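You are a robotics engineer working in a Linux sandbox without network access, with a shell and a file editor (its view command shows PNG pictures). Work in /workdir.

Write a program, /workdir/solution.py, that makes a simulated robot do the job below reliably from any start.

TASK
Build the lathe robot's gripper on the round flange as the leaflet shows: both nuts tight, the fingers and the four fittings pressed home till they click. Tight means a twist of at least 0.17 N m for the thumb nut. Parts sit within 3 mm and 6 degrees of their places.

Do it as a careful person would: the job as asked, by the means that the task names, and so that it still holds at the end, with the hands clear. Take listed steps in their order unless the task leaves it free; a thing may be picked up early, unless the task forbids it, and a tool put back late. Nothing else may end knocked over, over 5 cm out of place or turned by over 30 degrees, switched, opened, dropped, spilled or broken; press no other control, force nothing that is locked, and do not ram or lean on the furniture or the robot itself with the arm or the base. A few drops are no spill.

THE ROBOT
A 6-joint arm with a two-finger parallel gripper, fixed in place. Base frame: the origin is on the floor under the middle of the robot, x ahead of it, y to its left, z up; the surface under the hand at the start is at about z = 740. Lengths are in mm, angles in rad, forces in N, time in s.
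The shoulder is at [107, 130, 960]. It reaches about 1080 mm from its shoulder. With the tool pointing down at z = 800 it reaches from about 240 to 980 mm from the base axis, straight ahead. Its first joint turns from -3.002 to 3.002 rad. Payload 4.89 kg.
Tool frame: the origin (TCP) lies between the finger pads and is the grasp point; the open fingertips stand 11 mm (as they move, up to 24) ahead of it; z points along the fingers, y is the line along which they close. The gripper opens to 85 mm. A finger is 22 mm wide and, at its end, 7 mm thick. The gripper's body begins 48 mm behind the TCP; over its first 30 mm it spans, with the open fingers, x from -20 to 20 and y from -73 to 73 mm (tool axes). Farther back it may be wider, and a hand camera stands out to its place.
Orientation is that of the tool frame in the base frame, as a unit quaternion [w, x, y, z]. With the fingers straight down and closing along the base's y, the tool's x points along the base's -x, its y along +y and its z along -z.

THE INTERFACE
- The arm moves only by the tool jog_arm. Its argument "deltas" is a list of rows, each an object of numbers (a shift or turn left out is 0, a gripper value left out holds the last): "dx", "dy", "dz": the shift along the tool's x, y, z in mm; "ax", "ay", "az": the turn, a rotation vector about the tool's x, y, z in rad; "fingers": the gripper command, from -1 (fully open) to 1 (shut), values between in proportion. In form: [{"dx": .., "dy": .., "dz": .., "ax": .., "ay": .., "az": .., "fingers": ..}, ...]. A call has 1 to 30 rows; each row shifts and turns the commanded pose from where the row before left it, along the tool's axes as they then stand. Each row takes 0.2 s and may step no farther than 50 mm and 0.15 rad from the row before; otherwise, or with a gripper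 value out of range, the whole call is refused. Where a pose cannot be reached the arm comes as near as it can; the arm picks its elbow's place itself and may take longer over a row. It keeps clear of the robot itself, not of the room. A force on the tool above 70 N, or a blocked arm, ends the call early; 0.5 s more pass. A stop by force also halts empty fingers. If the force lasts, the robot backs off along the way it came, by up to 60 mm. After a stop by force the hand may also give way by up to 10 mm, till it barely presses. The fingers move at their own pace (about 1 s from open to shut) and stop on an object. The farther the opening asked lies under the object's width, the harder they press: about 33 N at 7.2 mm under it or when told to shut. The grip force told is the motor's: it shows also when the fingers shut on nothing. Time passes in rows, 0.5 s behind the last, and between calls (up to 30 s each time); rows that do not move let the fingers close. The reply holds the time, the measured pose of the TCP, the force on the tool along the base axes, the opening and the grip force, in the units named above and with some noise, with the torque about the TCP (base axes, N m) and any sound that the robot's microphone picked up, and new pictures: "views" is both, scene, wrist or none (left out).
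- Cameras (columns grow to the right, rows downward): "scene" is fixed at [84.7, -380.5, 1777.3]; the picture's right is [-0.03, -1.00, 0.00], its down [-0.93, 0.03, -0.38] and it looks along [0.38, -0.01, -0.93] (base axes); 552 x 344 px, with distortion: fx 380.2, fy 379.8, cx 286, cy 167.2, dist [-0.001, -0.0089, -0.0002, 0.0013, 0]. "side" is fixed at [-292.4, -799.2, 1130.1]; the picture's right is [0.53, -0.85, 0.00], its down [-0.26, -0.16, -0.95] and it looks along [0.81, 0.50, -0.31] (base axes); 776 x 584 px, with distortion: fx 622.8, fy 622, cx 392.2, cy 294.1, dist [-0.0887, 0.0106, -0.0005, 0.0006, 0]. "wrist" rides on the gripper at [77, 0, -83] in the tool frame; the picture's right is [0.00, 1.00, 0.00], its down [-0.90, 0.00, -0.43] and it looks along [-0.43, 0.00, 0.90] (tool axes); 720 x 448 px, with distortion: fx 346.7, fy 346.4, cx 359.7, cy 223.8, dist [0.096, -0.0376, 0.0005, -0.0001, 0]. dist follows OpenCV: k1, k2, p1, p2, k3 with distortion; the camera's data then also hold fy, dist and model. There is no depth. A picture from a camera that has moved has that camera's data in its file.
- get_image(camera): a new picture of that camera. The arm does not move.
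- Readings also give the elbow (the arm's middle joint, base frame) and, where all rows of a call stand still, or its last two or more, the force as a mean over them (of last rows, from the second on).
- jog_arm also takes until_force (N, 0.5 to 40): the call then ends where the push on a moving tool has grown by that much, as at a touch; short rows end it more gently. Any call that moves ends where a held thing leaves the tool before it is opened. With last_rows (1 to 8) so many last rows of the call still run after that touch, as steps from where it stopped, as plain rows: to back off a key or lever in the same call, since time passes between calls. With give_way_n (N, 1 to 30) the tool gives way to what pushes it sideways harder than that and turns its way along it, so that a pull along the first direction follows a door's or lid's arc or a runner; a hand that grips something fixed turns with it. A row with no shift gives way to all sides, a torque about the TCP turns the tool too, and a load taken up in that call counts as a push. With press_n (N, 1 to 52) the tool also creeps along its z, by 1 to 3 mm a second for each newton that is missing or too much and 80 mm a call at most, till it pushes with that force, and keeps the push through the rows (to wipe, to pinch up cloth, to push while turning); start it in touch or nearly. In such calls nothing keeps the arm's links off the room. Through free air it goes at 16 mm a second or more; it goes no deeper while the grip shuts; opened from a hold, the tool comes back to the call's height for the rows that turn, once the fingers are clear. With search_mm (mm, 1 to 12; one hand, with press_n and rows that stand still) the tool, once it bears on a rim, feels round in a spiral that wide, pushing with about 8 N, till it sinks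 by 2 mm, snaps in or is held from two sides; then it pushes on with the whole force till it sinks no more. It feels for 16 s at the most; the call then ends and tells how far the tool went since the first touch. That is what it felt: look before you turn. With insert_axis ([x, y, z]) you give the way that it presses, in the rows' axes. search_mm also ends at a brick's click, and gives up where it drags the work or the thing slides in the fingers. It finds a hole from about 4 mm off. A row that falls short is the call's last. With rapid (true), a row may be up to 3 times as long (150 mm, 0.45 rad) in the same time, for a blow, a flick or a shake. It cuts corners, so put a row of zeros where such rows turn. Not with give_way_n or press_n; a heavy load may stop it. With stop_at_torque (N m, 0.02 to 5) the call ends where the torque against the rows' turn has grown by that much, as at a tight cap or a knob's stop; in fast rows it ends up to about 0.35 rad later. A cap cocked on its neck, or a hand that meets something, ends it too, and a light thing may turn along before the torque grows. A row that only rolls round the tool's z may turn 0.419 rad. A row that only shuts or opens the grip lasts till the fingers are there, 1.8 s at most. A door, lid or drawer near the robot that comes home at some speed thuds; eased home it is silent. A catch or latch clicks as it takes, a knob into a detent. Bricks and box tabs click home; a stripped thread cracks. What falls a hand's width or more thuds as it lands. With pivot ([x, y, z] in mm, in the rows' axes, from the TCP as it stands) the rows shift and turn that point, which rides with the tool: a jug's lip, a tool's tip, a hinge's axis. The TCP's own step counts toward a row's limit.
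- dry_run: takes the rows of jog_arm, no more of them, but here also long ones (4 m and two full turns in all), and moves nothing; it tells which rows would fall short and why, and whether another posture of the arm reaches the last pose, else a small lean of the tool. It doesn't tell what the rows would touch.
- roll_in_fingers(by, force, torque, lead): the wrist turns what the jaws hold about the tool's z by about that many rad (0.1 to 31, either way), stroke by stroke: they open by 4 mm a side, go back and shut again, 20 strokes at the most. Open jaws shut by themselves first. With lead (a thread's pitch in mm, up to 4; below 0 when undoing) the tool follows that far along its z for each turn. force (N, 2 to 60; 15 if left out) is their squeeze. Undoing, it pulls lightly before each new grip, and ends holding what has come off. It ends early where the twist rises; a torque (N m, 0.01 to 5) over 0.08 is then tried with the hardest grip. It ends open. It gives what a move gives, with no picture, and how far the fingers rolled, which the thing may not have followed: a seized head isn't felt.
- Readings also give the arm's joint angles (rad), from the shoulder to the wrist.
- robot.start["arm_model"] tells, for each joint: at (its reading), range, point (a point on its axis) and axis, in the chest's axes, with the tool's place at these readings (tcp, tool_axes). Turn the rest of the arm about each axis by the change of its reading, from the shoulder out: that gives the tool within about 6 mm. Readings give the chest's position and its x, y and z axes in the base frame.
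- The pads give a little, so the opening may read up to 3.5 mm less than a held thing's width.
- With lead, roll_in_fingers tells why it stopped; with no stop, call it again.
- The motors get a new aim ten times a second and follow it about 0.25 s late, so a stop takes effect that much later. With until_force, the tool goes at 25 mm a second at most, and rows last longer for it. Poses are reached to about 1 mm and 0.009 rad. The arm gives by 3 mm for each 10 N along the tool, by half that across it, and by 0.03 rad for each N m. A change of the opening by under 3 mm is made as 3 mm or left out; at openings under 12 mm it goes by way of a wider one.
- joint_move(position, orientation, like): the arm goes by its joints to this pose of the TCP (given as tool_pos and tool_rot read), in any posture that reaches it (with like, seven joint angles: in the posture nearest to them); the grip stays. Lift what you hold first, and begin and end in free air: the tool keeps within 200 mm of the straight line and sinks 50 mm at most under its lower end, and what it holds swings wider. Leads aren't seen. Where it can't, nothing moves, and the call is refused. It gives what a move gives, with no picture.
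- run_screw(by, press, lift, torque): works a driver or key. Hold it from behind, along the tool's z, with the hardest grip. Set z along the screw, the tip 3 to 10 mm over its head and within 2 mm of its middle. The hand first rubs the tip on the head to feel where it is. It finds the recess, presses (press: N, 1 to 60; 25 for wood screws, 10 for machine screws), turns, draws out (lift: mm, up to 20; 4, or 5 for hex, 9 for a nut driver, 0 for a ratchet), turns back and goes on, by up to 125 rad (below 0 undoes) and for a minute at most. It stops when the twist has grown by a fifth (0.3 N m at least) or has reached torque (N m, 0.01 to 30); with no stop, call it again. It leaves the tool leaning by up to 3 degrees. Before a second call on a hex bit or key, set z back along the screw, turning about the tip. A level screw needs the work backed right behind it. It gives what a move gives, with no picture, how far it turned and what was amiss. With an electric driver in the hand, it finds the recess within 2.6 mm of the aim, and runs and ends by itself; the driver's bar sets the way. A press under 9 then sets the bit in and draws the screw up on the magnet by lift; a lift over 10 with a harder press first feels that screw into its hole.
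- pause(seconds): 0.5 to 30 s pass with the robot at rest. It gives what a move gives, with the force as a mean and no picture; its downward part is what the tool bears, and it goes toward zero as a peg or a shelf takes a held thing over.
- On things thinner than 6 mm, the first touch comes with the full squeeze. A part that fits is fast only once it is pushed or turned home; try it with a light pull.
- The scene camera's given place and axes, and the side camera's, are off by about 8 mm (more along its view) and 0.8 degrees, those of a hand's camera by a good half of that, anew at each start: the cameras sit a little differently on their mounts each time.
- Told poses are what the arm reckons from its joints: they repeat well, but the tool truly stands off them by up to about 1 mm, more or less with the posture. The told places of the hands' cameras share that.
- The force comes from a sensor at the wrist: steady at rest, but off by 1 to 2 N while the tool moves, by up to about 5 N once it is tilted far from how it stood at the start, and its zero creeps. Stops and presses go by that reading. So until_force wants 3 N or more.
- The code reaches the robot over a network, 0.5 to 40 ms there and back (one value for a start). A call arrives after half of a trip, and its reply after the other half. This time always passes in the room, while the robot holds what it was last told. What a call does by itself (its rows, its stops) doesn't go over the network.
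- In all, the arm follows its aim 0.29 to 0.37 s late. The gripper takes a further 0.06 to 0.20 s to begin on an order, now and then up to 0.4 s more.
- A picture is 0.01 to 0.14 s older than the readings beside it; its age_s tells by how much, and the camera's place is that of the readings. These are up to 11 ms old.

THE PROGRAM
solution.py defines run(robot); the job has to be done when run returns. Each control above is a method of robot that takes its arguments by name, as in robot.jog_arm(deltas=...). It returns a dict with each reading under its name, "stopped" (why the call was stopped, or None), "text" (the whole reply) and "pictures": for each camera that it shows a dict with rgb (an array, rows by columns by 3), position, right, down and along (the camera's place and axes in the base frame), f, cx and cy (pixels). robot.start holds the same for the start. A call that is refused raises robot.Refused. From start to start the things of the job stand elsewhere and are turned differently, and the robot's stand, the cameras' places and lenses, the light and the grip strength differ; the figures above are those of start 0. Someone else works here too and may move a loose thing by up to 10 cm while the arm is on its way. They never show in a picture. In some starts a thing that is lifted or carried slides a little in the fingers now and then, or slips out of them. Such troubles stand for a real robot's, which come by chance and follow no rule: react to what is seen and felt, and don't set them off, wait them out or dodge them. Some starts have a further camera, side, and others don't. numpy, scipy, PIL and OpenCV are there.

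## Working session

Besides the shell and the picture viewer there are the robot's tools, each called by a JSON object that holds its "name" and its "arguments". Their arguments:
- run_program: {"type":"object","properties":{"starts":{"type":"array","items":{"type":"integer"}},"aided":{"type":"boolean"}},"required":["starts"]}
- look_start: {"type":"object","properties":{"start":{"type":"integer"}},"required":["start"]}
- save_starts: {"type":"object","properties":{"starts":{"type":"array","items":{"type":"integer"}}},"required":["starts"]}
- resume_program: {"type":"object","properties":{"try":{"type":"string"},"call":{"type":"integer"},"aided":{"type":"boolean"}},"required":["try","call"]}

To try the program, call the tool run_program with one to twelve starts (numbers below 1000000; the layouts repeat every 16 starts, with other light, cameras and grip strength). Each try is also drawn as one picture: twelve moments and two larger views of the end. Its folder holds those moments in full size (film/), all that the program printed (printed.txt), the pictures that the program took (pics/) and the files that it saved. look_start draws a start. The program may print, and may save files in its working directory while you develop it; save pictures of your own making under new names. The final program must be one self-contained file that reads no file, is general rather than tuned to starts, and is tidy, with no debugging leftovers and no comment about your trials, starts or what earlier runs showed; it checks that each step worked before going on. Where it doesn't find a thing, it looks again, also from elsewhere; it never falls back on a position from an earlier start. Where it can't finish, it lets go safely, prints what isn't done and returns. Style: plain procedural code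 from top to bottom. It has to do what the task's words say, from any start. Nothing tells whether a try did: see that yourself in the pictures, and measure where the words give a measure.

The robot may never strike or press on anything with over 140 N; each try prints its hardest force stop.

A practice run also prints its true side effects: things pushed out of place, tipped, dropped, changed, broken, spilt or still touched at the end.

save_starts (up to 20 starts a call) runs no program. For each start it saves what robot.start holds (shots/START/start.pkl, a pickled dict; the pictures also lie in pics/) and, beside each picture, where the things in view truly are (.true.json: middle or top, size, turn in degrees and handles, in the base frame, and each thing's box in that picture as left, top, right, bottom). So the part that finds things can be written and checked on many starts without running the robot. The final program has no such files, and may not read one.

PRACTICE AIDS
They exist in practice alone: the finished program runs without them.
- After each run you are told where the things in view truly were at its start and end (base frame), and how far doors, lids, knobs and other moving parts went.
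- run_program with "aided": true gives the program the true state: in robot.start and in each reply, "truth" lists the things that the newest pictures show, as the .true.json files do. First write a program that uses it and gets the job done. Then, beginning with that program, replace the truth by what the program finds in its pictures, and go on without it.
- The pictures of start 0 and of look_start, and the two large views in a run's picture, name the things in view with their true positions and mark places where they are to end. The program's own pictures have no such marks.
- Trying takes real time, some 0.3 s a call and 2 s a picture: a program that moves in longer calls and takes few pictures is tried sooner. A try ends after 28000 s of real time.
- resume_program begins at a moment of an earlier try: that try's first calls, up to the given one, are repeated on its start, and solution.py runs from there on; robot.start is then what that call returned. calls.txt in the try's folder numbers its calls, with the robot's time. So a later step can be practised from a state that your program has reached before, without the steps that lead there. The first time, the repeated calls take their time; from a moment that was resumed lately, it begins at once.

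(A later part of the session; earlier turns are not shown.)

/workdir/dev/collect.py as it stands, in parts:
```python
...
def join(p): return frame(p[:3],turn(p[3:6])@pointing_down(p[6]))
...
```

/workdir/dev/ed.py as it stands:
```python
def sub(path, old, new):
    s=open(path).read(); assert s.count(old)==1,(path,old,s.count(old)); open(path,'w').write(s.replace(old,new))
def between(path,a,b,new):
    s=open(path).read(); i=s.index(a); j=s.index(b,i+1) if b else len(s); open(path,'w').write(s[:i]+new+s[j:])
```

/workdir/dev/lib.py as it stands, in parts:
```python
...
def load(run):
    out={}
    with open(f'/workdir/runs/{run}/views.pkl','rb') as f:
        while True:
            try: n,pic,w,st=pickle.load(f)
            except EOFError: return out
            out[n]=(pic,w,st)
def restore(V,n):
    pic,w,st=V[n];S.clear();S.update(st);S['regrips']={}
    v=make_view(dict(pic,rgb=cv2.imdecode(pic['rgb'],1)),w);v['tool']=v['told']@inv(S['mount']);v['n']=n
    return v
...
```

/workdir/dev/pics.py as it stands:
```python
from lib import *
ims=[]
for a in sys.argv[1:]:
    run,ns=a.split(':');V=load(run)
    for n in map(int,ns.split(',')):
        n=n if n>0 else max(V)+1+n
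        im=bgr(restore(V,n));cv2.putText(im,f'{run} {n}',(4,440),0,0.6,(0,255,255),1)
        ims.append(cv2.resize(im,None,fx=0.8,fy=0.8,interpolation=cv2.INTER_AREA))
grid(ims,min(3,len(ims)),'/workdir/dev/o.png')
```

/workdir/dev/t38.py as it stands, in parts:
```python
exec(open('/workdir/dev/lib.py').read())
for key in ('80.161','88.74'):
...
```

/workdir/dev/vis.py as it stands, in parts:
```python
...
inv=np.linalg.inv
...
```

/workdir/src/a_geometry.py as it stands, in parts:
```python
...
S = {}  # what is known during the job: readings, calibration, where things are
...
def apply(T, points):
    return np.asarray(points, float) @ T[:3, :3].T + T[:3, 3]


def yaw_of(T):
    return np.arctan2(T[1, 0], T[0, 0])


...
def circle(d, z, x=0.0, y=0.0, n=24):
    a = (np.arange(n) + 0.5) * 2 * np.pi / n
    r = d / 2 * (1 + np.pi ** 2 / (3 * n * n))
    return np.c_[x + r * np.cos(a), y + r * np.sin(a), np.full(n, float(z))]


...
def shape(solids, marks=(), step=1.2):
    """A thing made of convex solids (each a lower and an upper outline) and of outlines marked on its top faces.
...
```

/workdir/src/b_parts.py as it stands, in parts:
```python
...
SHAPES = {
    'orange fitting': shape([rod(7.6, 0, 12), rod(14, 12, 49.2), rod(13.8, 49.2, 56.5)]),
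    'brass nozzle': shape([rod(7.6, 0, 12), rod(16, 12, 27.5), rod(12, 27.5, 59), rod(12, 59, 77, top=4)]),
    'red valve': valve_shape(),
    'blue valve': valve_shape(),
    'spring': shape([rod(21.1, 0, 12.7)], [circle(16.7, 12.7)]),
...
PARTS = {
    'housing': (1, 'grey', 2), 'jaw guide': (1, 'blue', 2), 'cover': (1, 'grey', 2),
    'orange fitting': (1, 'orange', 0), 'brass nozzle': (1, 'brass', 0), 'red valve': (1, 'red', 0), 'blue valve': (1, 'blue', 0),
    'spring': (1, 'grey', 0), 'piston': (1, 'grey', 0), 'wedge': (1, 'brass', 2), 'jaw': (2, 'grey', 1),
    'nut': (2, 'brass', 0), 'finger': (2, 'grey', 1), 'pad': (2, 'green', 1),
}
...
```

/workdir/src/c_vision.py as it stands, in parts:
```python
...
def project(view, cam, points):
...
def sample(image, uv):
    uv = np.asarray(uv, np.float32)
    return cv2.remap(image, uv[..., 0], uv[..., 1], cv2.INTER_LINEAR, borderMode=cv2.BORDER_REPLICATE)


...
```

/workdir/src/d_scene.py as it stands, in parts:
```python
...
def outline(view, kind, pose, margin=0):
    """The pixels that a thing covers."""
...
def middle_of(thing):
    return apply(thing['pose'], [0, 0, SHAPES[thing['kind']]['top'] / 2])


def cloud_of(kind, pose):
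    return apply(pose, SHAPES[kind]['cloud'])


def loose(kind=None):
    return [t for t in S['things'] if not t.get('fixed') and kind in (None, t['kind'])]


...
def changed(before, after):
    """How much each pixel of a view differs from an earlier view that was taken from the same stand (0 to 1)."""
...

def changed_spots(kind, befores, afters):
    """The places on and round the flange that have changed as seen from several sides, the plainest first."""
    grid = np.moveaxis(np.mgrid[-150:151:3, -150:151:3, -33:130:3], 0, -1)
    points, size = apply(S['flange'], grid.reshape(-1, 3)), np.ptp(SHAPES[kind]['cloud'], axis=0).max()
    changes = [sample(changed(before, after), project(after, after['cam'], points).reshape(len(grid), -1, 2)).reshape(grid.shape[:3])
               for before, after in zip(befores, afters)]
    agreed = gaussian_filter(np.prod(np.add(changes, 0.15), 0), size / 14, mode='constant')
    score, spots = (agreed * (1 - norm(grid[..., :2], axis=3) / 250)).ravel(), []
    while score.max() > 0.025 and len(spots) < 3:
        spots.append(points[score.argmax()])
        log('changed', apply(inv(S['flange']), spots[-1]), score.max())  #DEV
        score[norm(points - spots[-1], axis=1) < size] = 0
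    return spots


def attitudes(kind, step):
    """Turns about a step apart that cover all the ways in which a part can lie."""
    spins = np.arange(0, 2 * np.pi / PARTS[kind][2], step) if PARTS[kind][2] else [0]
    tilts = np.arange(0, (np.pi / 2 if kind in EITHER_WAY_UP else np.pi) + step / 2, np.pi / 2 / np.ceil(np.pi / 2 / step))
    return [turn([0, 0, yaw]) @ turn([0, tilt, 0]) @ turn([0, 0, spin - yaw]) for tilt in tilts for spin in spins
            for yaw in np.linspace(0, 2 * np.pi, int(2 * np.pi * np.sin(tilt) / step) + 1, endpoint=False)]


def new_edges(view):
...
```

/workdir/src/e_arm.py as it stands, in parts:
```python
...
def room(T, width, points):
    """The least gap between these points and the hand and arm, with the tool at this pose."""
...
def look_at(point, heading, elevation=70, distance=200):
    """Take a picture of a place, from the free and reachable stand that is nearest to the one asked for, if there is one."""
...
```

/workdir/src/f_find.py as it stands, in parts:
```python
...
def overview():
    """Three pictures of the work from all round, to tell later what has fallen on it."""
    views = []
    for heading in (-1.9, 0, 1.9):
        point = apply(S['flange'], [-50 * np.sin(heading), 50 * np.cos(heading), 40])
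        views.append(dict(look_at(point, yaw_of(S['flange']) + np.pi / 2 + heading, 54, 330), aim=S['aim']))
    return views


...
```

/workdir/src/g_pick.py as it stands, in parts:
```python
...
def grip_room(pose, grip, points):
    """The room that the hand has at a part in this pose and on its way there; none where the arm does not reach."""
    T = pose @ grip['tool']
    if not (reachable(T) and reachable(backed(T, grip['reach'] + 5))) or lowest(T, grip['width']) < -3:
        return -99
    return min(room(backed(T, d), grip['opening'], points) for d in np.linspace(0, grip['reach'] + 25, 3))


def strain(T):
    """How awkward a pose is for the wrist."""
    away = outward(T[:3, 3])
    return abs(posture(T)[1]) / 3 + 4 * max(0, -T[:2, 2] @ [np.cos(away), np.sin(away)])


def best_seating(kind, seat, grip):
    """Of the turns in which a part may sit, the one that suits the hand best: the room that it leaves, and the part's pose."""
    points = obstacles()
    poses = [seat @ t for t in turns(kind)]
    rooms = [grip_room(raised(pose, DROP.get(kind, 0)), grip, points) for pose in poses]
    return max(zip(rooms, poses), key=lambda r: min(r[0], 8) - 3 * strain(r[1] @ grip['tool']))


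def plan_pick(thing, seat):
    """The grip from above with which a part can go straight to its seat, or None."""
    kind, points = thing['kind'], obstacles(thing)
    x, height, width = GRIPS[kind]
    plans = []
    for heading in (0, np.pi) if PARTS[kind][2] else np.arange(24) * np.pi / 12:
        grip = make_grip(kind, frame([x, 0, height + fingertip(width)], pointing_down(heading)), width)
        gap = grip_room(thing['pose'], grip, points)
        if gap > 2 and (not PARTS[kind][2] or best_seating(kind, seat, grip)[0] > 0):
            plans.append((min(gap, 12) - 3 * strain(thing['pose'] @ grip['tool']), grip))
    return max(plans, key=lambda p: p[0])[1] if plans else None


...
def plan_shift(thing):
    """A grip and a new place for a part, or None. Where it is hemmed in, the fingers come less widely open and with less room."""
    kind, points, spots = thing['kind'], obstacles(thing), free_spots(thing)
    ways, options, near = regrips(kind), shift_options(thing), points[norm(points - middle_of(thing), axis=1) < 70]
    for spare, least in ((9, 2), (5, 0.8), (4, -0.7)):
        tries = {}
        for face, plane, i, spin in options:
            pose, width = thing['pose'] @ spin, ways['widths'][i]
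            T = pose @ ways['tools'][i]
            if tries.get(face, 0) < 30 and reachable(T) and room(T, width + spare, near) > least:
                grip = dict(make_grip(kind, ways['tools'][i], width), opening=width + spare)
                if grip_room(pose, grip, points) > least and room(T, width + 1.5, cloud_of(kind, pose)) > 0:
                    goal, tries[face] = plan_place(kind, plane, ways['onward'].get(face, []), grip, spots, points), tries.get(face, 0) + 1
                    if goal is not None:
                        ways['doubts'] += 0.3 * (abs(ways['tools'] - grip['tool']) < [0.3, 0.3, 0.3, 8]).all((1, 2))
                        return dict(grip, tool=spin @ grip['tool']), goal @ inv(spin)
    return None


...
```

```bash
cd /workdir; export OMP_NUM_THREADS=1 OPENBLAS_NUM_THREADS=1; f(){ awk "/^DROP $2 (over|table)/{n++} n>=$4" runs/022_start$1/log.txt | grep -v "^photo\|^thing" | grep -v "^ *[0-9.]* \[" | tr -s ' ' | sed 's/found //' | cut -c1-105 | head -$3; }; echo 119; f 119 finger 40 2; echo 120; f 120 pad 20 1; echo 117; f 117 pad 12 1; echo 114; f 114 wedge 9 1; grep -B3 -m1 "NOT AS IT WAS wedge" runs/022_start114/log.txt | cut -c1-120
```

```text
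119
DROP finger over
SLIPPED finger [-23.8 -0.71 129. ] [422.51 23.26 -36. ]
changed [-30. -9. 93.] 0.64
changed [-30. 15. 51.] 0.26
changed [-36. 15. 3.] 0.09
work finger [202, 203, 204, 208, 209, 210]
 # any finger 213 [-22.71 -0.62 75.74] 176.6 0.8 0.89
SHIFT finger 28.0 [-180. -150. -36.] 1.0 [22.72 10.03]
 # last finger 214 [-22.71 -0.25 75.74] 176.7 0.85 0.97
 # hand finger 215 [-22.78 -0.06 106.36] 176.8 0.65 [ 0. -0.2 -0.3] 0.0
SLIPPED finger [-25.51 -3.81 135.48] [-22.71 -0.25 75.74]
changed [111. 132. 3.] 0.04
work finger [202, 203, 204, 216, 217, 218]
 # any finger 221 [121.23 142.5 38.93] 31.5 0.18 -1.0
changed [111. 132. 3.] 0.04
work finger [202, 203, 204, 225, 226, 227]
 # any finger 230 [111.66 175.55 10.07] -94.7 0.2 -0.62
 # any finger 239 [427.08 452.71 -30.27] -81.6 0.35 0.07
 # any finger 246 [-391.21 447.77 -27.54] -88.7 0.3 -0.06
 # any finger 250 [-176.4 430.79 -41.72] -61.9 0.29 0.29
 # any finger 259 [-404.03 453.57 -31.52] -88.8 0.28 0.34
GONE finger
TROUBLE the finger was not found
END 2201.3 real 3209
120
DROP pad over
SLIPPED pad [ 18.21 -0.45 137.49] [ 341.97 -109.45 -36. ]
changed [ 15. 0. 111.] 1.14
changed [18. 9. 81.] 0.27
changed [ 27. -21. 90.] 0.08
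work pad [143, 144, 145, 149, 150, 151]
 # any pad 154 [19.49 0.98 98.09] -2.0 0.66 0.96
SHIFT pad 26.0 [ 180. -150. -36.] 1.0 [ 8.6 10.03]
 # last pad 155 [19.49 1.14 98.09] -1.4 0.78 0.97
 # hand pad 156 [ 19.84 1.8 127.8 ] -1.6 0.62 [ 0. -0.3 0.3] 0.0
TOUCHED ON THE WAY DOWN
 # hand pad 157 [ 179.81 -148.78 9.07] -0.2 0.29 [-2.7 -0.3 14.5] 0.0
set down at [-0.58 0.26 39.69] [-0.03 0.19 -0.11]
 # first pad 158 [ 173.99 -162.02 -26.7 ] -86.8 0.49 ['pad/1.0/-132:0.25 pad/0.0/47:0.24 pad/0.0/-132:0.2
SHIFT pad 26.0 [ 180. -150. -36.] 1.0 [40.01 50. ]
 # last pad 160 [ 173.75 -161.81 -26.7 ] -85.0 0.23 1.0
NOT AS IT WAS pad
GONE pad
 # first pad 163 [ 175.21 -162.49 -26.7 ] -87.1 0.5 ['pad/0.0/47:0.34 pad/1.0/-125:0.32 pad/0.0/46:0.30',
SHIFT pad 26.0 [ 180. -150. -36.] 1.0 [50. 40.01]
117
DROP pad over
SLIPPED pad [ 17.47 0.69 136.01] [144.44 -58.11 -36. ]
changed [ 78. -66. -15.] 0.57
changed [138. -63. -21.] 0.36
changed [ 93. -48. 24.] 0.25
work pad [144, 145, 146, 154, 155, 156]
 # any pad 159 [ 68.33 -57.56 -13.95] 150.3 0.28 0.02
work pad [144, 145, 146, 154, 155, 156]
 # any pad 162 [128.96 -43.08 -40.14] -106.9 0.12 0.31
work pad [144, 145, 146, 154, 155, 156]
114
DROP wedge over
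SLIPPED wedge [-1.27 -0.51 78.5 ] [-208.64 102.16 -36. ]
changed [-18. 0. 51.] 1.34
changed [-18. 3. 27.] 0.77
changed [-18. 0. 75.] 0.27
work wedge [108, 109, 110, 114, 115, 116]
 # any wedge 119 [-22.31 -0.06 43.14] 176.6 0.57 0.58
SHIFT wedge 24.0 [-300. -150. -36.] 1.0 [34.89 20.02]
 # last wedge 120 [-22.73 -0.01 43.14] 175.0 0.4 0.25
    802.5 [ 560.2 -416.   859.7] [-2.4, -1.0, -0.7] 31.6  
    803.9 [ 562.7 -413.6  856. ] [-1.9, -1.5, 0.5] 31.6 stopped in row 1: the force on the tool changed by as much a 
    805.0 [ 550.8 -425.5  876.3] [-1.9, -0.6, -0.9] 31.6  
NOT AS IT WAS wedge
```

```bash
cd /workdir/dev; export OMP_NUM_THREADS=1 OPENBLAS_NUM_THREADS=1; python pics.py 022_start114:118,120 022_start119:218,220,-1 022_start117:158
```

```text
(no output)
```

View /workdir/dev/o.png

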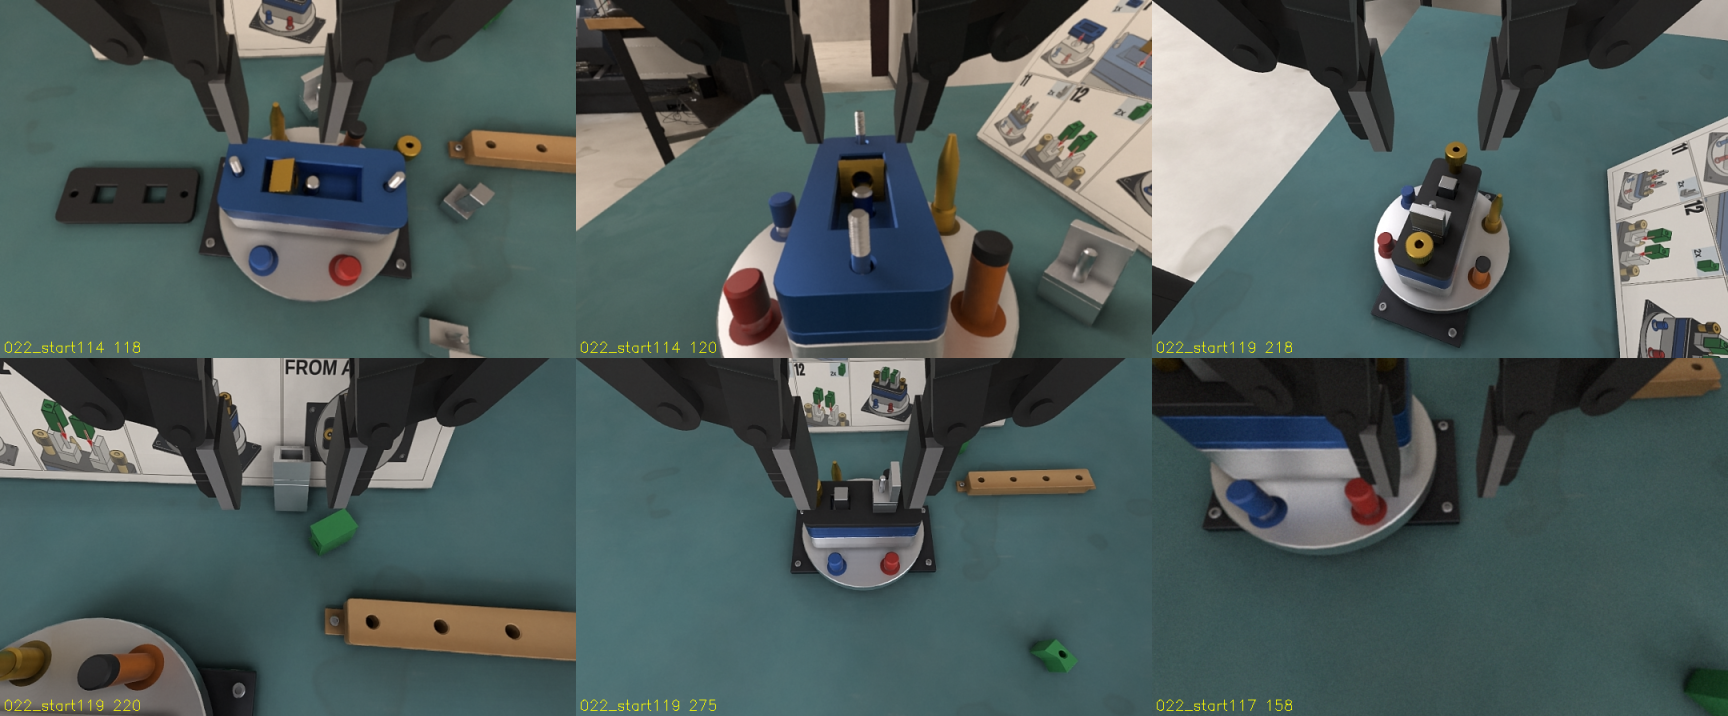

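```bash
cd /workdir/dev; export OMP_NUM_THREADS=1 OPENBLAS_NUM_THREADS=1; grep "^thing pad" ../runs/022_start120/log.txt | tr -s ' '; grep -A14 "STEP pad" ../runs/022_start120/log.txt | grep -v "^ *[0-9.]* \[" | cut -c1-100 | head -0;  grep "# \(first\|last\) pad" ../runs/022_start120/log.txt | tr -s ' ' | cut -c1-70; python pics.py 022_start120:157,158,160
```

```text
thing pad [409.5 124.3 -36. ] 16 1.0 0.59
thing pad [ 342. -109.5 -36. ] -62 1.0 0.75
thing pad [409.5 124.3 -36. ] 16 1.0 0.59
thing pad [19.5 1. 98.1] -2 1.0 0.66
 # first pad 146 [ 342.05 -109.52 -36. ] -62.7 found 0.63 ['finger/-0.
 # last pad 147 [ 341.97 -109.45 -36. ] -62.7 found 0.68 1.0
 # last pad 155 [19.49 1.14 98.09] -1.4 found 0.78 0.97
 # first pad 158 [ 173.99 -162.02 -26.7 ] -86.8 found 0.49 ['pad/1.0/-
 # last pad 160 [ 173.75 -161.81 -26.7 ] -85.0 found 0.23 1.0
 # first pad 163 [ 175.21 -162.49 -26.7 ] -87.1 found 0.5 ['pad/0.0/47
 # last pad 165 [ 175.57 -162.15 -26.7 ] -87.5 found 0.26 1.0
```

View /workdir/dev/o.png

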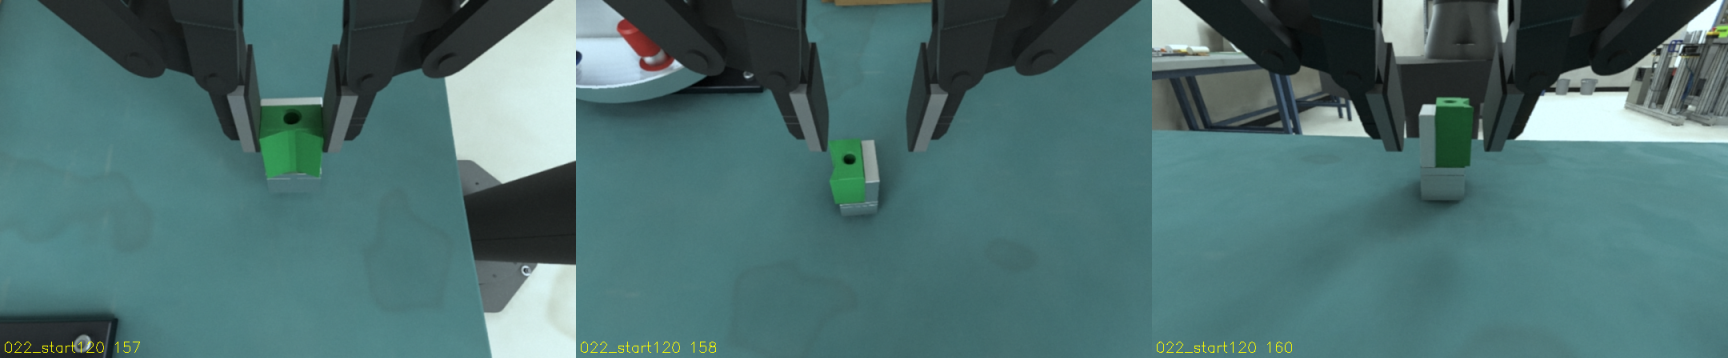

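```bash
cd /workdir; export OMP_NUM_THREADS=1 OPENBLAS_NUM_THREADS=1; cat > /tmp/e6.py <<'E'
exec(open('dev/ed.py').read())
d,e,f,g,h=('src/%s.py'%n for n in ('d_scene','e_arm','f_find','g_pick','h_build'))
between(d,"def changed_spots(","def attitudes(",'''def changed_spots(kind, befores, afters):
    """The places round the flange that have changed as seen from several sides, the plainest first. Known moves are left out."""
    grid = np.moveaxis(np.float32(np.mgrid[-220:221:4, -180:241:4, -32:130:4]), 0, -1)
    size, changes = np.ptp(SHAPES[kind]['cloud'], axis=0).max(), [changed(*pair) for pair in zip(befores, afters)]
    pixels = [np.float32([project(view, view['cam'], apply(S['flange'], row.reshape(-1, 3))) for row in grid]) for view in afters]
    then, now = befores[0]['loose'], [(t['kind'], t['pose']) for t in loose()]
    for others, things in ((now, then), (then, now)):
        for name, pose in things:
            if not any(name == other and norm((pose - T)[:3, 3]) < 5 for other, T in others):
                for change, view in zip(changes, afters):
                    change[outline(view, name, pose, 6)] = 0
    for _ in range(3):
        agreed = np.prod([sample(change, uv) + 0.15 for change, uv in zip(changes, pixels)], 0).reshape(grid.shape[:3])
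        score = gaussian_filter(agreed, size / 19, mode='constant') * (1 - norm(grid[..., :2], axis=3) / 450)
        if score.max() < 0.03:
            return
        log('changed', grid.reshape(-1, 3)[score.argmax()], score.max())  #DEV
        yield apply(S['flange'], grid.reshape(-1, 3)[score.argmax()])
        for change, uv in zip(changes, pixels):
            cv2.circle(change, np.int32(uv.reshape(-1, 2)[score.argmax()]), int(0.6 * size), 0, -1)


''')
sub(f,"""    views = []
    for heading in (-1.9, 0, 1.9):
        point = apply(S['flange'], [-50 * np.sin(heading), 50 * np.cos(heading), 40])
        views.append(dict(look_at(point, yaw_of(S['flange']) + np.pi / 2 + heading, 54, 330), aim=S['aim']))
""","""    views, things = [], [(t['kind'], t['pose']) for t in loose()]
    for heading in (-1.9, 0, 1.9):
        point = apply(S['flange'], [-50 * np.sin(heading), 50 * np.cos(heading), 40])
        views.append(dict(look_at(point, yaw_of(S['flange']) + np.pi / 2 + heading, 54, 330), aim=S['aim'], loose=things))
""")
sub(g,"""                if grip_room(pose, grip, points) > least and room(T, width + 1.5, cloud_of(kind, pose)) > 0:""",
"""                if shuts_on_it_alone(T, width, near) and grip_room(pose, grip, points) > least and room(T, width + 1.5, cloud_of(kind, pose)) > 0:""")
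sub(g,"""        if gap > 2 and (not PARTS[kind][2] or best_seating(kind, seat, grip)[0] > 0):
            plans.append((min(gap, 12) - 3 * strain(thing['pose'] @ grip['tool']), grip))""",
"""        T = thing['pose'] @ grip['tool']
        if gap > 2 and shuts_on_it_alone(T, width, points) and (not PARTS[kind][2] or best_seating(kind, seat, grip)[0] > 0):
            plans.append((min(gap, 12) - 3 * strain(T), grip))""")
sub(g,'''def strain(T):''','''def shuts_on_it_alone(T, width, points):
    """Whether the fingers can shut to a part's width without meeting any of these points of other things."""
    return room(T, width - 1, points) > 0.5


def strain(T):''')
E
python /tmp/e6.py; cat > dev/t39.py <<'E'
exec(open('/workdir/dev/lib.py').read())
import re,resource
def log(*a): pass
for d in sys.argv[1:]:
    L=open('runs/'+d+'/log.txt').read().splitlines();V=load(d);seen=set();out=[]
    for i,l in enumerate(L):
        if l.startswith('work'):
            kind=l[5:l.index('[')].strip();ns=eval(l[l.index('['):])
            if ns[3] in seen: continue
            seen.add(ns[3])
            ms=[m for m in (re.match(r'  # any (.*?) (\d+) \[(.*?)\] \S+ found (\S+) (\S+)',x) for x in L[i:i+90]) if m and m[1]==kind and float(m[4])>0.44][:1]
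            vs=[]
            for n in ns:
                vs.append(restore(V,n))
                if n==ns[0]: vs[0]['loose']=[(t['kind'],t['pose']) for t in loose()]
            F=inv(S['flange']);sp=[apply(F,s) for s in changed_spots(kind,vs[:3],vs[3:])]
            tr=None
            if ms and int(ms[0][2])+1 in V:
                th=[t for t in V[int(ms[0][2])+1][2]['things'] if t.get('stray')]
                tr=apply(F,middle_of(th[-1])) if th else None
            out.append('%s%d %s'%(kind[:7],ns[3],[(s if tr is None else s-tr).round().astype(int).tolist() for s in sp][:3 if tr is None else 1])+('?' if tr is None else ''))
    print(d[-3:],'; '.join(out).replace(', ',','),flush=True)
print('rss',resource.getrusage(0).ru_maxrss//1024)
E
python dev/t39.py 022_start{112,113,114,115,116,117} & python dev/t39.py 022_start{118,119,120,121,122,123}; wait
```

```text
112 red val71 [[-7,-7,-8]]; blue va90 [[1,6,9]]; blue va101 [[40,-156,-20]]?; spring131 [[-2,-2,3]]; housing151 [[-4,-92,-16],[-120,-124,-4]]?
118 spring50 [[1,0,2]]; housing73 [[34,2,-22]]; wedge129 [[1,-1,4]]; jaw169 [[0,3,-14]]; cover189 [[8,-2,-32]]; nut209 [[208,-8,-12],[140,-52,-24],[104,-60,-24]]?; finger277 [[12,-132,-20]]?; pad304 [[-1,-1,-7]]; pad324 [[-3,1,1]]
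119 cover112 [[-13,21,28]]; finger185 [[-36,-120,-20],[-64,-140,-12]]?; finger208 [[2,1,-5]]; finger216 [[128,144,-12]]?; finger225 [[108,156,-24]]?
120 pad149 [[1,1,-1]]; pad166 [[32,4,92],[32,12,36],[176,-120,-20]]?
113 piston66 [[-17,9,-4]]; jaw gui86 [[19,19,20]]; wedge109 [[4,4,48],[-8,-8,48],[12,-8,48]]?; jaw121 [[0,0,-12]]; jaw133 [[-120,-100,-24],[-136,-116,-16]]?; cover177 [[-3,3,16]]; nut197 [[-13,-10,13]]; finger248 [[29,79,4]]; finger258 [[33,82,4]]; pad318 [[-4,-4,0]]
114 piston70 [[0,-4,-4]]; jaw gui98 [[34,45,13]]; wedge114 [[-4,0,4]]
121 spring62 [[-176,-16,-12],[-56,232,96],[-56,232,96]]?; housing86 [[-28,-4,-1]]; piston106 [[7,-6,0]]; jaw gui127 [[-120,144,0],[-28,196,4]]?
115 spring51 [[0,1,2]]; housing67 [[14,24,-27]]; piston95 [[-12,-2,3]]; piston106 []?
122 spring50 [[0,-4,12],[8,12,4],[-12,8,-4]]?; jaw96 [[20,0,56]]?; jaw113 [[1,8,-3]]; cover133 [[-132,8,-8]]?
116 jaw gui83 [[10,0,-28]]; wedge108 [[11,-3,13]]
117 pad154 [[40,176,-16],[20,188,-16],[28,160,-28]]?
rss 363
123 finger145 [[-7,10,12]]; pad164 [[152,-84,-20],[128,-100,-28],[-40,224,120]]?; pad179 [[156,-84,-24],[124,-100,-24],[-40,224,120]]?
rss 401
```

{"name": "run_program", "arguments": {"starts": [128,129,131,132,133,136,137,138]}}

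```text
start 128: the program ran to its end; ended at 2083 s after 1033 calls; force stops 0; side effects: none; picture: runs/023_start128/film.png
truly, at the start (base frame, mm): coil spring middle [528.0, -79.0, 747.0], turned -7.0 degrees; cylinder housing middle [425.0, -221.0, 755.0], turned -149.0 degrees; piston middle [775.0, -152.0, 758.0], turned -176.0 degrees; jaw guide middle [615.0, -212.0, 752.0], turned 60.0 degrees; brass wedge middle [757.0, -221.0, 748.0], turned 81.0 degrees; cover plate middle [652.0, 4.0, 744.0], turned -56.0 degrees; sliding jaw middle [592.0, -337.0, 761.0], turned 31.0 degrees; grip pad middle [361.0, -371.0, 756.0], turned 38.0 degrees; sliding jaw middle [309.0, -510.0, 761.0], turned -20.0 degrees; grip pad middle [127.0, -534.0, 756.0], turned -129.0 degrees; gripper finger middle [400.0, -697.0, 764.0], turned 105.0 degrees; thumb nut middle [410.0, -419.0, 756.0], turned 38.0 degrees; gripper finger middle [330.0, -695.0, 764.0], turned -152.0 degrees; thumb nut middle [224.0, -561.0, 756.0], turned -13.0 degrees; red air valve middle [407.0, -607.0, 760.0], turned -120.0 degrees; brass nozzle middle [394.0, -560.0, 784.0], turned -135.0 degrees
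truly, at the end (base frame, mm): coil spring middle [488.0, -346.0, 783.0], turned -52.0 degrees; cylinder housing middle [488.0, -346.0, 791.0], turned 45.0 degrees; piston middle [489.0, -346.0, 808.0], turned 154.0 degrees; jaw guide middle [488.0, -347.0, 818.0], turned 45.0 degrees; brass wedge middle [489.0, -346.0, 820.0], turned 45.0 degrees; cover plate middle [488.0, -347.0, 834.0], turned -135.0 degrees; sliding jaw middle [504.0, -331.0, 833.0], turned 45.0 degrees; grip pad middle [476.0, -358.0, 874.0], turned -137.0 degrees; sliding jaw middle [474.0, -361.0, 833.0], turned -135.0 degrees; grip pad middle [501.0, -334.0, 874.0], turned 44.0 degrees; gripper finger middle [472.0, -362.0, 862.0], turned -135.0 degrees; thumb nut middle [451.0, -383.0, 854.0], turned -141.0 degrees; gripper finger middle [505.0, -329.0, 862.0], turned 46.0 degrees; thumb nut middle [525.0, -310.0, 854.0], turned -73.0 degrees; red air valve middle [429.0, -332.0, 783.0], turned 158.0 degrees; brass nozzle middle [547.0, -360.0, 802.0], turned -29.0 degrees
The gripper is built.

start 129: the program ran to its end; ended at 2086 s after 1086 calls; force stops 0; side effects: none; picture: runs/023_start129/film.png
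truly, at the start (base frame, mm): coil spring middle [647.0, -321.0, 747.0], turned -129.0 degrees; cylinder housing middle [640.0, -144.0, 755.0], turned 178.0 degrees; piston middle [842.0, -281.0, 758.0], turned 1.0 degrees; jaw guide middle [435.0, -229.0, 752.0], turned 3.0 degrees; brass wedge middle [706.0, -51.0, 748.0], turned 46.0 degrees; cover plate middle [838.0, -180.0, 744.0], turned 41.0 degrees; sliding jaw middle [495.0, -621.0, 761.0], turned 138.0 degrees; grip pad middle [590.0, -493.0, 756.0], turned -171.0 degrees; sliding jaw middle [286.0, -579.0, 761.0], turned 94.0 degrees; grip pad middle [223.0, -380.0, 756.0], turned 126.0 degrees; gripper finger middle [373.0, -400.0, 764.0], turned -66.0 degrees; thumb nut middle [300.0, -700.0, 756.0], turned -137.0 degrees; gripper finger middle [526.0, -713.0, 764.0], turned -43.0 degrees; thumb nut middle [139.0, -544.0, 756.0], turned -39.0 degrees; red air valve middle [436.0, -360.0, 760.0], turned -56.0 degrees; brass nozzle middle [430.0, -596.0, 784.0], turned -135.0 degrees
truly, at the end (base frame, mm): coil spring middle [523.0, -382.0, 783.0], turned -121.0 degrees; cylinder housing middle [524.0, -382.0, 791.0], turned 45.0 degrees; piston middle [523.0, -382.0, 808.0], turned -13.0 degrees; jaw guide middle [524.0, -382.0, 818.0], turned -135.0 degrees; brass wedge middle [524.0, -382.0, 820.0], turned -135.0 degrees; cover plate middle [523.0, -382.0, 834.0], turned 45.0 degrees; sliding jaw middle [508.0, -397.0, 833.0], turned -135.0 degrees; grip pad middle [510.0, -395.0, 874.0], turned -135.0 degrees; sliding jaw middle [538.0, -367.0, 833.0], turned 45.0 degrees; grip pad middle [535.0, -370.0, 874.0], turned 45.0 degrees; gripper finger middle [507.0, -398.0, 862.0], turned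 -135.0 degrees; thumb nut middle [487.0, -418.0, 854.0], turned 150.0 degrees; gripper finger middle [540.0, -366.0, 862.0], turned 45.0 degrees; thumb nut middle [560.0, -345.0, 854.0], turned -96.0 degrees; red air valve middle [464.0, -368.0, 783.0], turned -179.0 degrees; brass nozzle middle [583.0, -396.0, 802.0], turned -101.0 degrees
The gripper is built.

start 131: the program ran to its end; ended at 895 s after 498 calls; force stops 0; side effects: none; picture: runs/023_start131/film.png
truly, at the start (base frame, mm): coil spring middle [547.0, -152.0, 747.0], turned 147.0 degrees; cylinder housing middle [755.0, 29.0, 755.0], turned 85.0 degrees; piston middle [483.0, -197.0, 758.0], turned 81.0 degrees; jaw guide middle [688.0, -185.0, 752.0], turned -33.0 degrees; brass wedge middle [822.0, -134.0, 748.0], turned 78.0 degrees; cover plate middle [911.0, -237.0, 744.0], turned 126.0 degrees; sliding jaw middle [566.0, -450.0, 761.0], turned -124.0 degrees; grip pad middle [238.0, -601.0, 756.0], turned -44.0 degrees; sliding jaw middle [169.0, -531.0, 761.0], turned -41.0 degrees; grip pad middle [289.0, -382.0, 756.0], turned 99.0 degrees; gripper finger middle [343.0, -253.0, 764.0], turned 107.0 degrees; thumb nut middle [418.0, -379.0, 756.0], turned 173.0 degrees; gripper finger middle [468.0, -630.0, 764.0], turned -116.0 degrees; thumb nut middle [464.0, -423.0, 756.0], turned -41.0 degrees; red air valve middle [746.0, -388.0, 760.0], turned -104.0 degrees; brass nozzle middle [465.0, -560.0, 784.0], turned -135.0 degrees
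truly, at the end (base frame, mm): coil spring middle [558.0, -346.0, 783.0], turned 177.0 degrees; cylinder housing middle [558.0, -346.0, 791.0], turned 45.0 degrees; piston middle [558.0, -346.0, 808.0], turned 81.0 degrees; jaw guide middle [558.0, -346.0, 818.0], turned -135.0 degrees; brass wedge middle [591.0, -377.0, 784.0], turned 77.0 degrees; cover plate middle [911.0, -237.0, 744.0], turned 126.0 degrees; sliding jaw middle [722.0, -170.0, 761.0], turned -30.0 degrees; grip pad middle [238.0, -601.0, 756.0], turned -44.0 degrees; sliding jaw middle [169.0, -531.0, 761.0], turned -41.0 degrees; grip pad middle [289.0, -382.0, 756.0], turned 99.0 degrees; gripper finger middle [343.0, -253.0, 764.0], turned 107.0 degrees; thumb nut middle [418.0, -379.0, 756.0], turned 173.0 degrees; gripper finger middle [468.0, -630.0, 764.0], turned -116.0 degrees; thumb nut middle [580.0, -112.0, 756.0], turned 108.0 degrees; red air valve middle [499.0, -332.0, 783.0], turned -104.0 degrees; brass nozzle middle [618.0, -360.0, 802.0], turned -120.0 degrees
Not done: the wedge could not be picked up. Still to fit: wedge, jaw, jaw, cover, nut, nut, finger, finger, pad, pad.

start 132: the program ran to its end; ended at 1713 s after 880 calls; force stops 0; side effects: none; picture: runs/023_start132/film.png
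truly, at the start (base frame, mm): coil spring middle [710.0, -284.0, 747.0], turned -114.0 degrees; cylinder housing middle [967.0, -155.0, 755.0], turned -159.0 degrees; piston middle [829.0, -160.0, 758.0], turned 154.0 degrees; jaw guide middle [840.0, -347.0, 752.0], turned -81.0 degrees; brass wedge middle [894.0, -97.0, 748.0], turned 92.0 degrees; cover plate middle [586.0, -341.0, 744.0], turned 8.0 degrees; sliding jaw middle [534.0, -801.0, 761.0], turned 52.0 degrees; grip pad middle [467.0, -734.0, 756.0], turned -151.0 degrees; sliding jaw middle [364.0, -581.0, 761.0], turned 138.0 degrees; grip pad middle [691.0, -626.0, 756.0], turned -157.0 degrees; gripper finger middle [730.0, -186.0, 764.0], turned -149.0 degrees; thumb nut middle [402.0, -618.0, 756.0], turned 150.0 degrees; gripper finger middle [480.0, -548.0, 764.0], turned 171.0 degrees; thumb nut middle [478.0, -427.0, 756.0], turned -68.0 degrees; red air valve middle [649.0, -799.0, 760.0], turned 60.0 degrees; brass nozzle middle [607.0, -631.0, 784.0], turned -135.0 degrees
truly, at the end (base frame, mm): coil spring middle [700.0, -417.0, 783.0], turned -67.0 degrees; cylinder housing middle [701.0, -417.0, 791.0], turned -135.0 degrees; piston middle [700.0, -417.0, 808.0], turned 124.0 degrees; jaw guide middle [700.0, -418.0, 818.0], turned 45.0 degrees; brass wedge middle [700.0, -418.0, 820.0], turned -135.0 degrees; cover plate middle [700.0, -417.0, 834.0], turned 45.0 degrees; sliding jaw middle [714.0, -403.0, 833.0], turned 45.0 degrees; grip pad middle [711.0, -406.0, 874.0], turned 45.0 degrees; sliding jaw middle [686.0, -432.0, 833.0], turned -134.0 degrees; grip pad middle [688.0, -430.0, 874.0], turned -134.0 degrees; gripper finger middle [716.0, -402.0, 862.0], turned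 45.0 degrees; thumb nut middle [737.0, -380.0, 854.0], turned -133.0 degrees; gripper finger middle [684.0, -434.0, 862.0], turned -134.0 degrees; thumb nut middle [663.0, -454.0, 854.0], turned -161.0 degrees; red air valve middle [641.0, -403.0, 783.0], turned -145.0 degrees; brass nozzle middle [760.0, -431.0, 802.0], turned -121.0 degrees
The gripper is built.

start 133: the program ran to its end; ended at 2520 s after 1138 calls; force stops 0; side effects: none; picture: runs/023_start133/film.png
truly, at the start (base frame, mm): coil spring middle [776.0, -173.0, 747.0], turned -41.0 degrees; cylinder housing middle [497.0, -182.0, 755.0], turned -178.0 degrees; piston middle [813.0, -109.0, 758.0], turned 99.0 degrees; jaw guide middle [606.0, 9.0, 752.0], turned -49.0 degrees; brass wedge middle [683.0, -117.0, 748.0], turned 63.0 degrees; cover plate middle [645.0, -289.0, 744.0], turned 86.0 degrees; sliding jaw middle [273.0, -370.0, 761.0], turned -150.0 degrees; grip pad middle [386.0, -351.0, 756.0], turned 118.0 degrees; sliding jaw middle [151.0, -587.0, 761.0], turned -70.0 degrees; grip pad middle [345.0, -408.0, 756.0], turned 80.0 degrees; gripper finger middle [566.0, -434.0, 764.0], turned 47.0 degrees; thumb nut middle [405.0, -478.0, 756.0], turned 56.0 degrees; gripper finger middle [295.0, -427.0, 764.0], turned 64.0 degrees; thumb nut middle [238.0, -573.0, 756.0], turned -82.0 degrees; red air valve middle [612.0, -401.0, 760.0], turned 95.0 degrees; brass nozzle middle [394.0, -560.0, 784.0], turned -135.0 degrees
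truly, at the end (base frame, mm): coil spring middle [488.0, -347.0, 783.0], turned -174.0 degrees; cylinder housing middle [488.0, -347.0, 791.0], turned 45.0 degrees; piston middle [488.0, -347.0, 808.0], turned 54.0 degrees; jaw guide middle [488.0, -346.0, 818.0], turned 45.0 degrees; brass wedge middle [488.0, -347.0, 820.0], turned -135.0 degrees; cover plate middle [488.0, -347.0, 834.0], turned 45.0 degrees; sliding jaw middle [473.0, -362.0, 833.0], turned -135.0 degrees; grip pad middle [500.0, -334.0, 874.0], turned 45.0 degrees; sliding jaw middle [503.0, -331.0, 833.0], turned 45.0 degrees; grip pad middle [475.0, -360.0, 874.0], turned -135.0 degrees; gripper finger middle [504.0, -330.0, 862.0], turned 45.0 degrees; thumb nut middle [451.0, -383.0, 854.0], turned -43.0 degrees; gripper finger middle [471.0, -363.0, 862.0], turned -135.0 degrees; thumb nut middle [525.0, -310.0, 854.0], turned -143.0 degrees; red air valve middle [429.0, -332.0, 783.0], turned 81.0 degrees; brass nozzle middle [547.0, -361.0, 802.0], turned -53.0 degrees
The gripper is built.

start 136: the program ran to its end; ended at 2888 s after 1354 calls; force stops 0; side effects: tg pad1 on the floor; picture: runs/023_start136/film.png
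truly, at the start (base frame, mm): coil spring middle [937.0, -191.0, 747.0], turned 32.0 degrees; cylinder housing middle [645.0, -64.0, 755.0], turned -27.0 degrees; piston middle [859.0, -254.0, 758.0], turned -146.0 degrees; jaw guide middle [464.0, -236.0, 752.0], turned 93.0 degrees; brass wedge middle [778.0, -36.0, 748.0], turned 22.0 degrees; cover plate middle [807.0, -170.0, 744.0], turned -136.0 degrees; sliding jaw middle [351.0, -419.0, 761.0], turned 69.0 degrees; grip pad middle [393.0, -689.0, 756.0], turned -118.0 degrees; sliding jaw middle [681.0, -372.0, 761.0], turned -174.0 degrees; grip pad middle [275.0, -476.0, 756.0], turned 162.0 degrees; gripper finger middle [409.0, -437.0, 764.0], turned 42.0 degrees; thumb nut middle [508.0, -625.0, 756.0], turned 29.0 degrees; gripper finger middle [456.0, -470.0, 764.0], turned 89.0 degrees; thumb nut middle [366.0, -622.0, 756.0], turned 42.0 degrees; red air valve middle [731.0, -274.0, 760.0], turned 20.0 degrees; brass nozzle middle [500.0, -525.0, 784.0], turned -135.0 degrees
truly, at the end (base frame, mm): coil spring middle [594.0, -312.0, 783.0], turned 49.0 degrees; cylinder housing middle [594.0, -311.0, 791.0], turned 45.0 degrees; piston middle [594.0, -311.0, 808.0], turned -162.0 degrees; jaw guide middle [594.0, -311.0, 818.0], turned -135.0 degrees; brass wedge middle [594.0, -310.0, 820.0], turned 44.0 degrees; cover plate middle [595.0, -311.0, 834.0], turned -135.0 degrees; sliding jaw middle [609.0, -296.0, 833.0], turned 44.0 degrees; grip pad middle [393.0, -689.0, 756.0], turned -117.0 degrees; sliding jaw middle [579.0, -325.0, 833.0], turned -135.0 degrees; grip pad middle [388.0, -251.0, 13.0], turned -82.0 degrees; gripper finger middle [610.0, -294.0, 862.0], turned 45.0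 degrees; thumb nut middle [557.0, -348.0, 854.0], turned 0.0 degrees; gripper finger middle [578.0, -327.0, 862.0], turned -135.0 degrees; thumb nut middle [631.0, -274.0, 854.0], turned 109.0 degrees; red air valve middle [535.0, -297.0, 783.0], turned 6.0 degrees; brass nozzle middle [653.0, -325.0, 802.0], turned -121.0 degrees
Not done: the pad was not found. Still to fit: pad, pad.

start 137: the program ran to its end; ended at 3485 s after 1604 calls; force stops 0; side effects: none; picture: runs/023_start137/film.png
truly, at the start (base frame, mm): coil spring middle [526.0, -291.0, 747.0], turned 168.0 degrees; cylinder housing middle [562.0, -108.0, 755.0], turned 131.0 degrees; piston middle [862.0, -308.0, 758.0], turned 120.0 degrees; jaw guide middle [646.0, -305.0, 752.0], turned -165.0 degrees; brass wedge middle [627.0, -16.0, 748.0], turned -21.0 degrees; cover plate middle [729.0, -131.0, 744.0], turned -30.0 degrees; sliding jaw middle [363.0, -251.0, 761.0], turned -108.0 degrees; grip pad middle [248.0, -509.0, 756.0], turned -99.0 degrees; sliding jaw middle [94.0, -686.0, 761.0], turned -166.0 degrees; grip pad middle [306.0, -521.0, 756.0], turned 63.0 degrees; gripper finger middle [236.0, -413.0, 764.0], turned -44.0 degrees; thumb nut middle [333.0, -407.0, 756.0], turned -32.0 degrees; gripper finger middle [171.0, -722.0, 764.0], turned 22.0 degrees; thumb nut middle [192.0, -456.0, 756.0], turned -160.0 degrees; red air valve middle [386.0, -504.0, 760.0], turned -29.0 degrees; brass nozzle middle [359.0, -596.0, 784.0], turned -135.0 degrees
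truly, at the end (base frame, mm): coil spring middle [453.0, -382.0, 783.0], turned 63.0 degrees; cylinder housing middle [453.0, -382.0, 791.0], turned 45.0 degrees; piston middle [453.0, -382.0, 808.0], turned 44.0 degrees; jaw guide middle [452.0, -381.0, 818.0], turned -135.0 degrees; brass wedge middle [452.0, -382.0, 820.0], turned -135.0 degrees; cover plate middle [453.0, -381.0, 834.0], turned -135.0 degrees; sliding jaw middle [437.0, -396.0, 833.0], turned -135.0 degrees; grip pad middle [248.0, -509.0, 756.0], turned -99.0 degrees; sliding jaw middle [467.0, -367.0, 833.0], turned 45.0 degrees; grip pad middle [306.0, -521.0, 756.0], turned 63.0 degrees; gripper finger middle [294.0, -650.0, 782.0], turned -12.0 degrees; thumb nut middle [489.0, -345.0, 854.0], turned 48.0 degrees; gripper finger middle [170.0, -723.0, 764.0], turned 24.0 degrees; thumb nut middle [416.0, -418.0, 854.0], turned 140.0 degrees; red air valve middle [393.0, -368.0, 783.0], turned 85.0 degrees; brass nozzle middle [512.0, -396.0, 802.0], turned -70.0 degrees
Not done: the finger was not found. Still to fit: finger, finger, pad, pad.

start 138: the program ran to its end; ended at 1853 s after 944 calls; force stops 0; side effects: none; picture: runs/023_start138/film.png
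truly, at the start (base frame, mm): coil spring middle [686.0, 14.0, 747.0], turned -11.0 degrees; cylinder housing middle [619.0, -120.0, 755.0], turned 54.0 degrees; piston middle [789.0, 62.0, 758.0], turned 94.0 degrees; jaw guide middle [735.0, -198.0, 752.0], turned -151.0 degrees; brass wedge middle [893.0, -174.0, 748.0], turned 115.0 degrees; cover plate middle [824.0, -271.0, 744.0], turned -124.0 degrees; sliding jaw middle [537.0, -592.0, 761.0], turned 157.0 degrees; grip pad middle [435.0, -247.0, 756.0], turned 111.0 degrees; sliding jaw middle [761.0, -354.0, 761.0], turned -160.0 degrees; grip pad middle [607.0, -446.0, 756.0], turned -72.0 degrees; gripper finger middle [683.0, -434.0, 764.0], turned 5.0 degrees; thumb nut middle [274.0, -445.0, 756.0], turned -48.0 degrees; gripper finger middle [422.0, -633.0, 764.0], turned 126.0 degrees; thumb nut middle [559.0, -422.0, 756.0], turned 50.0 degrees; red air valve middle [476.0, -416.0, 760.0], turned -35.0 degrees; brass nozzle middle [500.0, -525.0, 784.0], turned -135.0 degrees
truly, at the end (base frame, mm): coil spring middle [594.0, -311.0, 783.0], turned -170.0 degrees; cylinder housing middle [594.0, -311.0, 791.0], turned 45.0 degrees; piston middle [594.0, -311.0, 808.0], turned 47.0 degrees; jaw guide middle [595.0, -311.0, 818.0], turned -135.0 degrees; brass wedge middle [594.0, -311.0, 820.0], turned 45.0 degrees; cover plate middle [595.0, -311.0, 834.0], turned -135.0 degrees; sliding jaw middle [609.0, -297.0, 833.0], turned 45.0 degrees; grip pad middle [581.0, -324.0, 874.0], turned -135.0 degrees; sliding jaw middle [579.0, -326.0, 833.0], turned -135.0 degrees; grip pad middle [606.0, -300.0, 874.0], turned 45.0 degrees; gripper finger middle [578.0, -327.0, 862.0], turned -135.0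 degrees; thumb nut middle [631.0, -274.0, 854.0], turned -25.0 degrees; gripper finger middle [610.0, -296.0, 862.0], turned 45.0 degrees; thumb nut middle [557.0, -348.0, 854.0], turned 169.0 degrees; red air valve middle [535.0, -297.0, 783.0], turned -18.0 degrees; brass nozzle middle [653.0, -325.0, 802.0], turned -4.0 degrees
The gripper is built.
```

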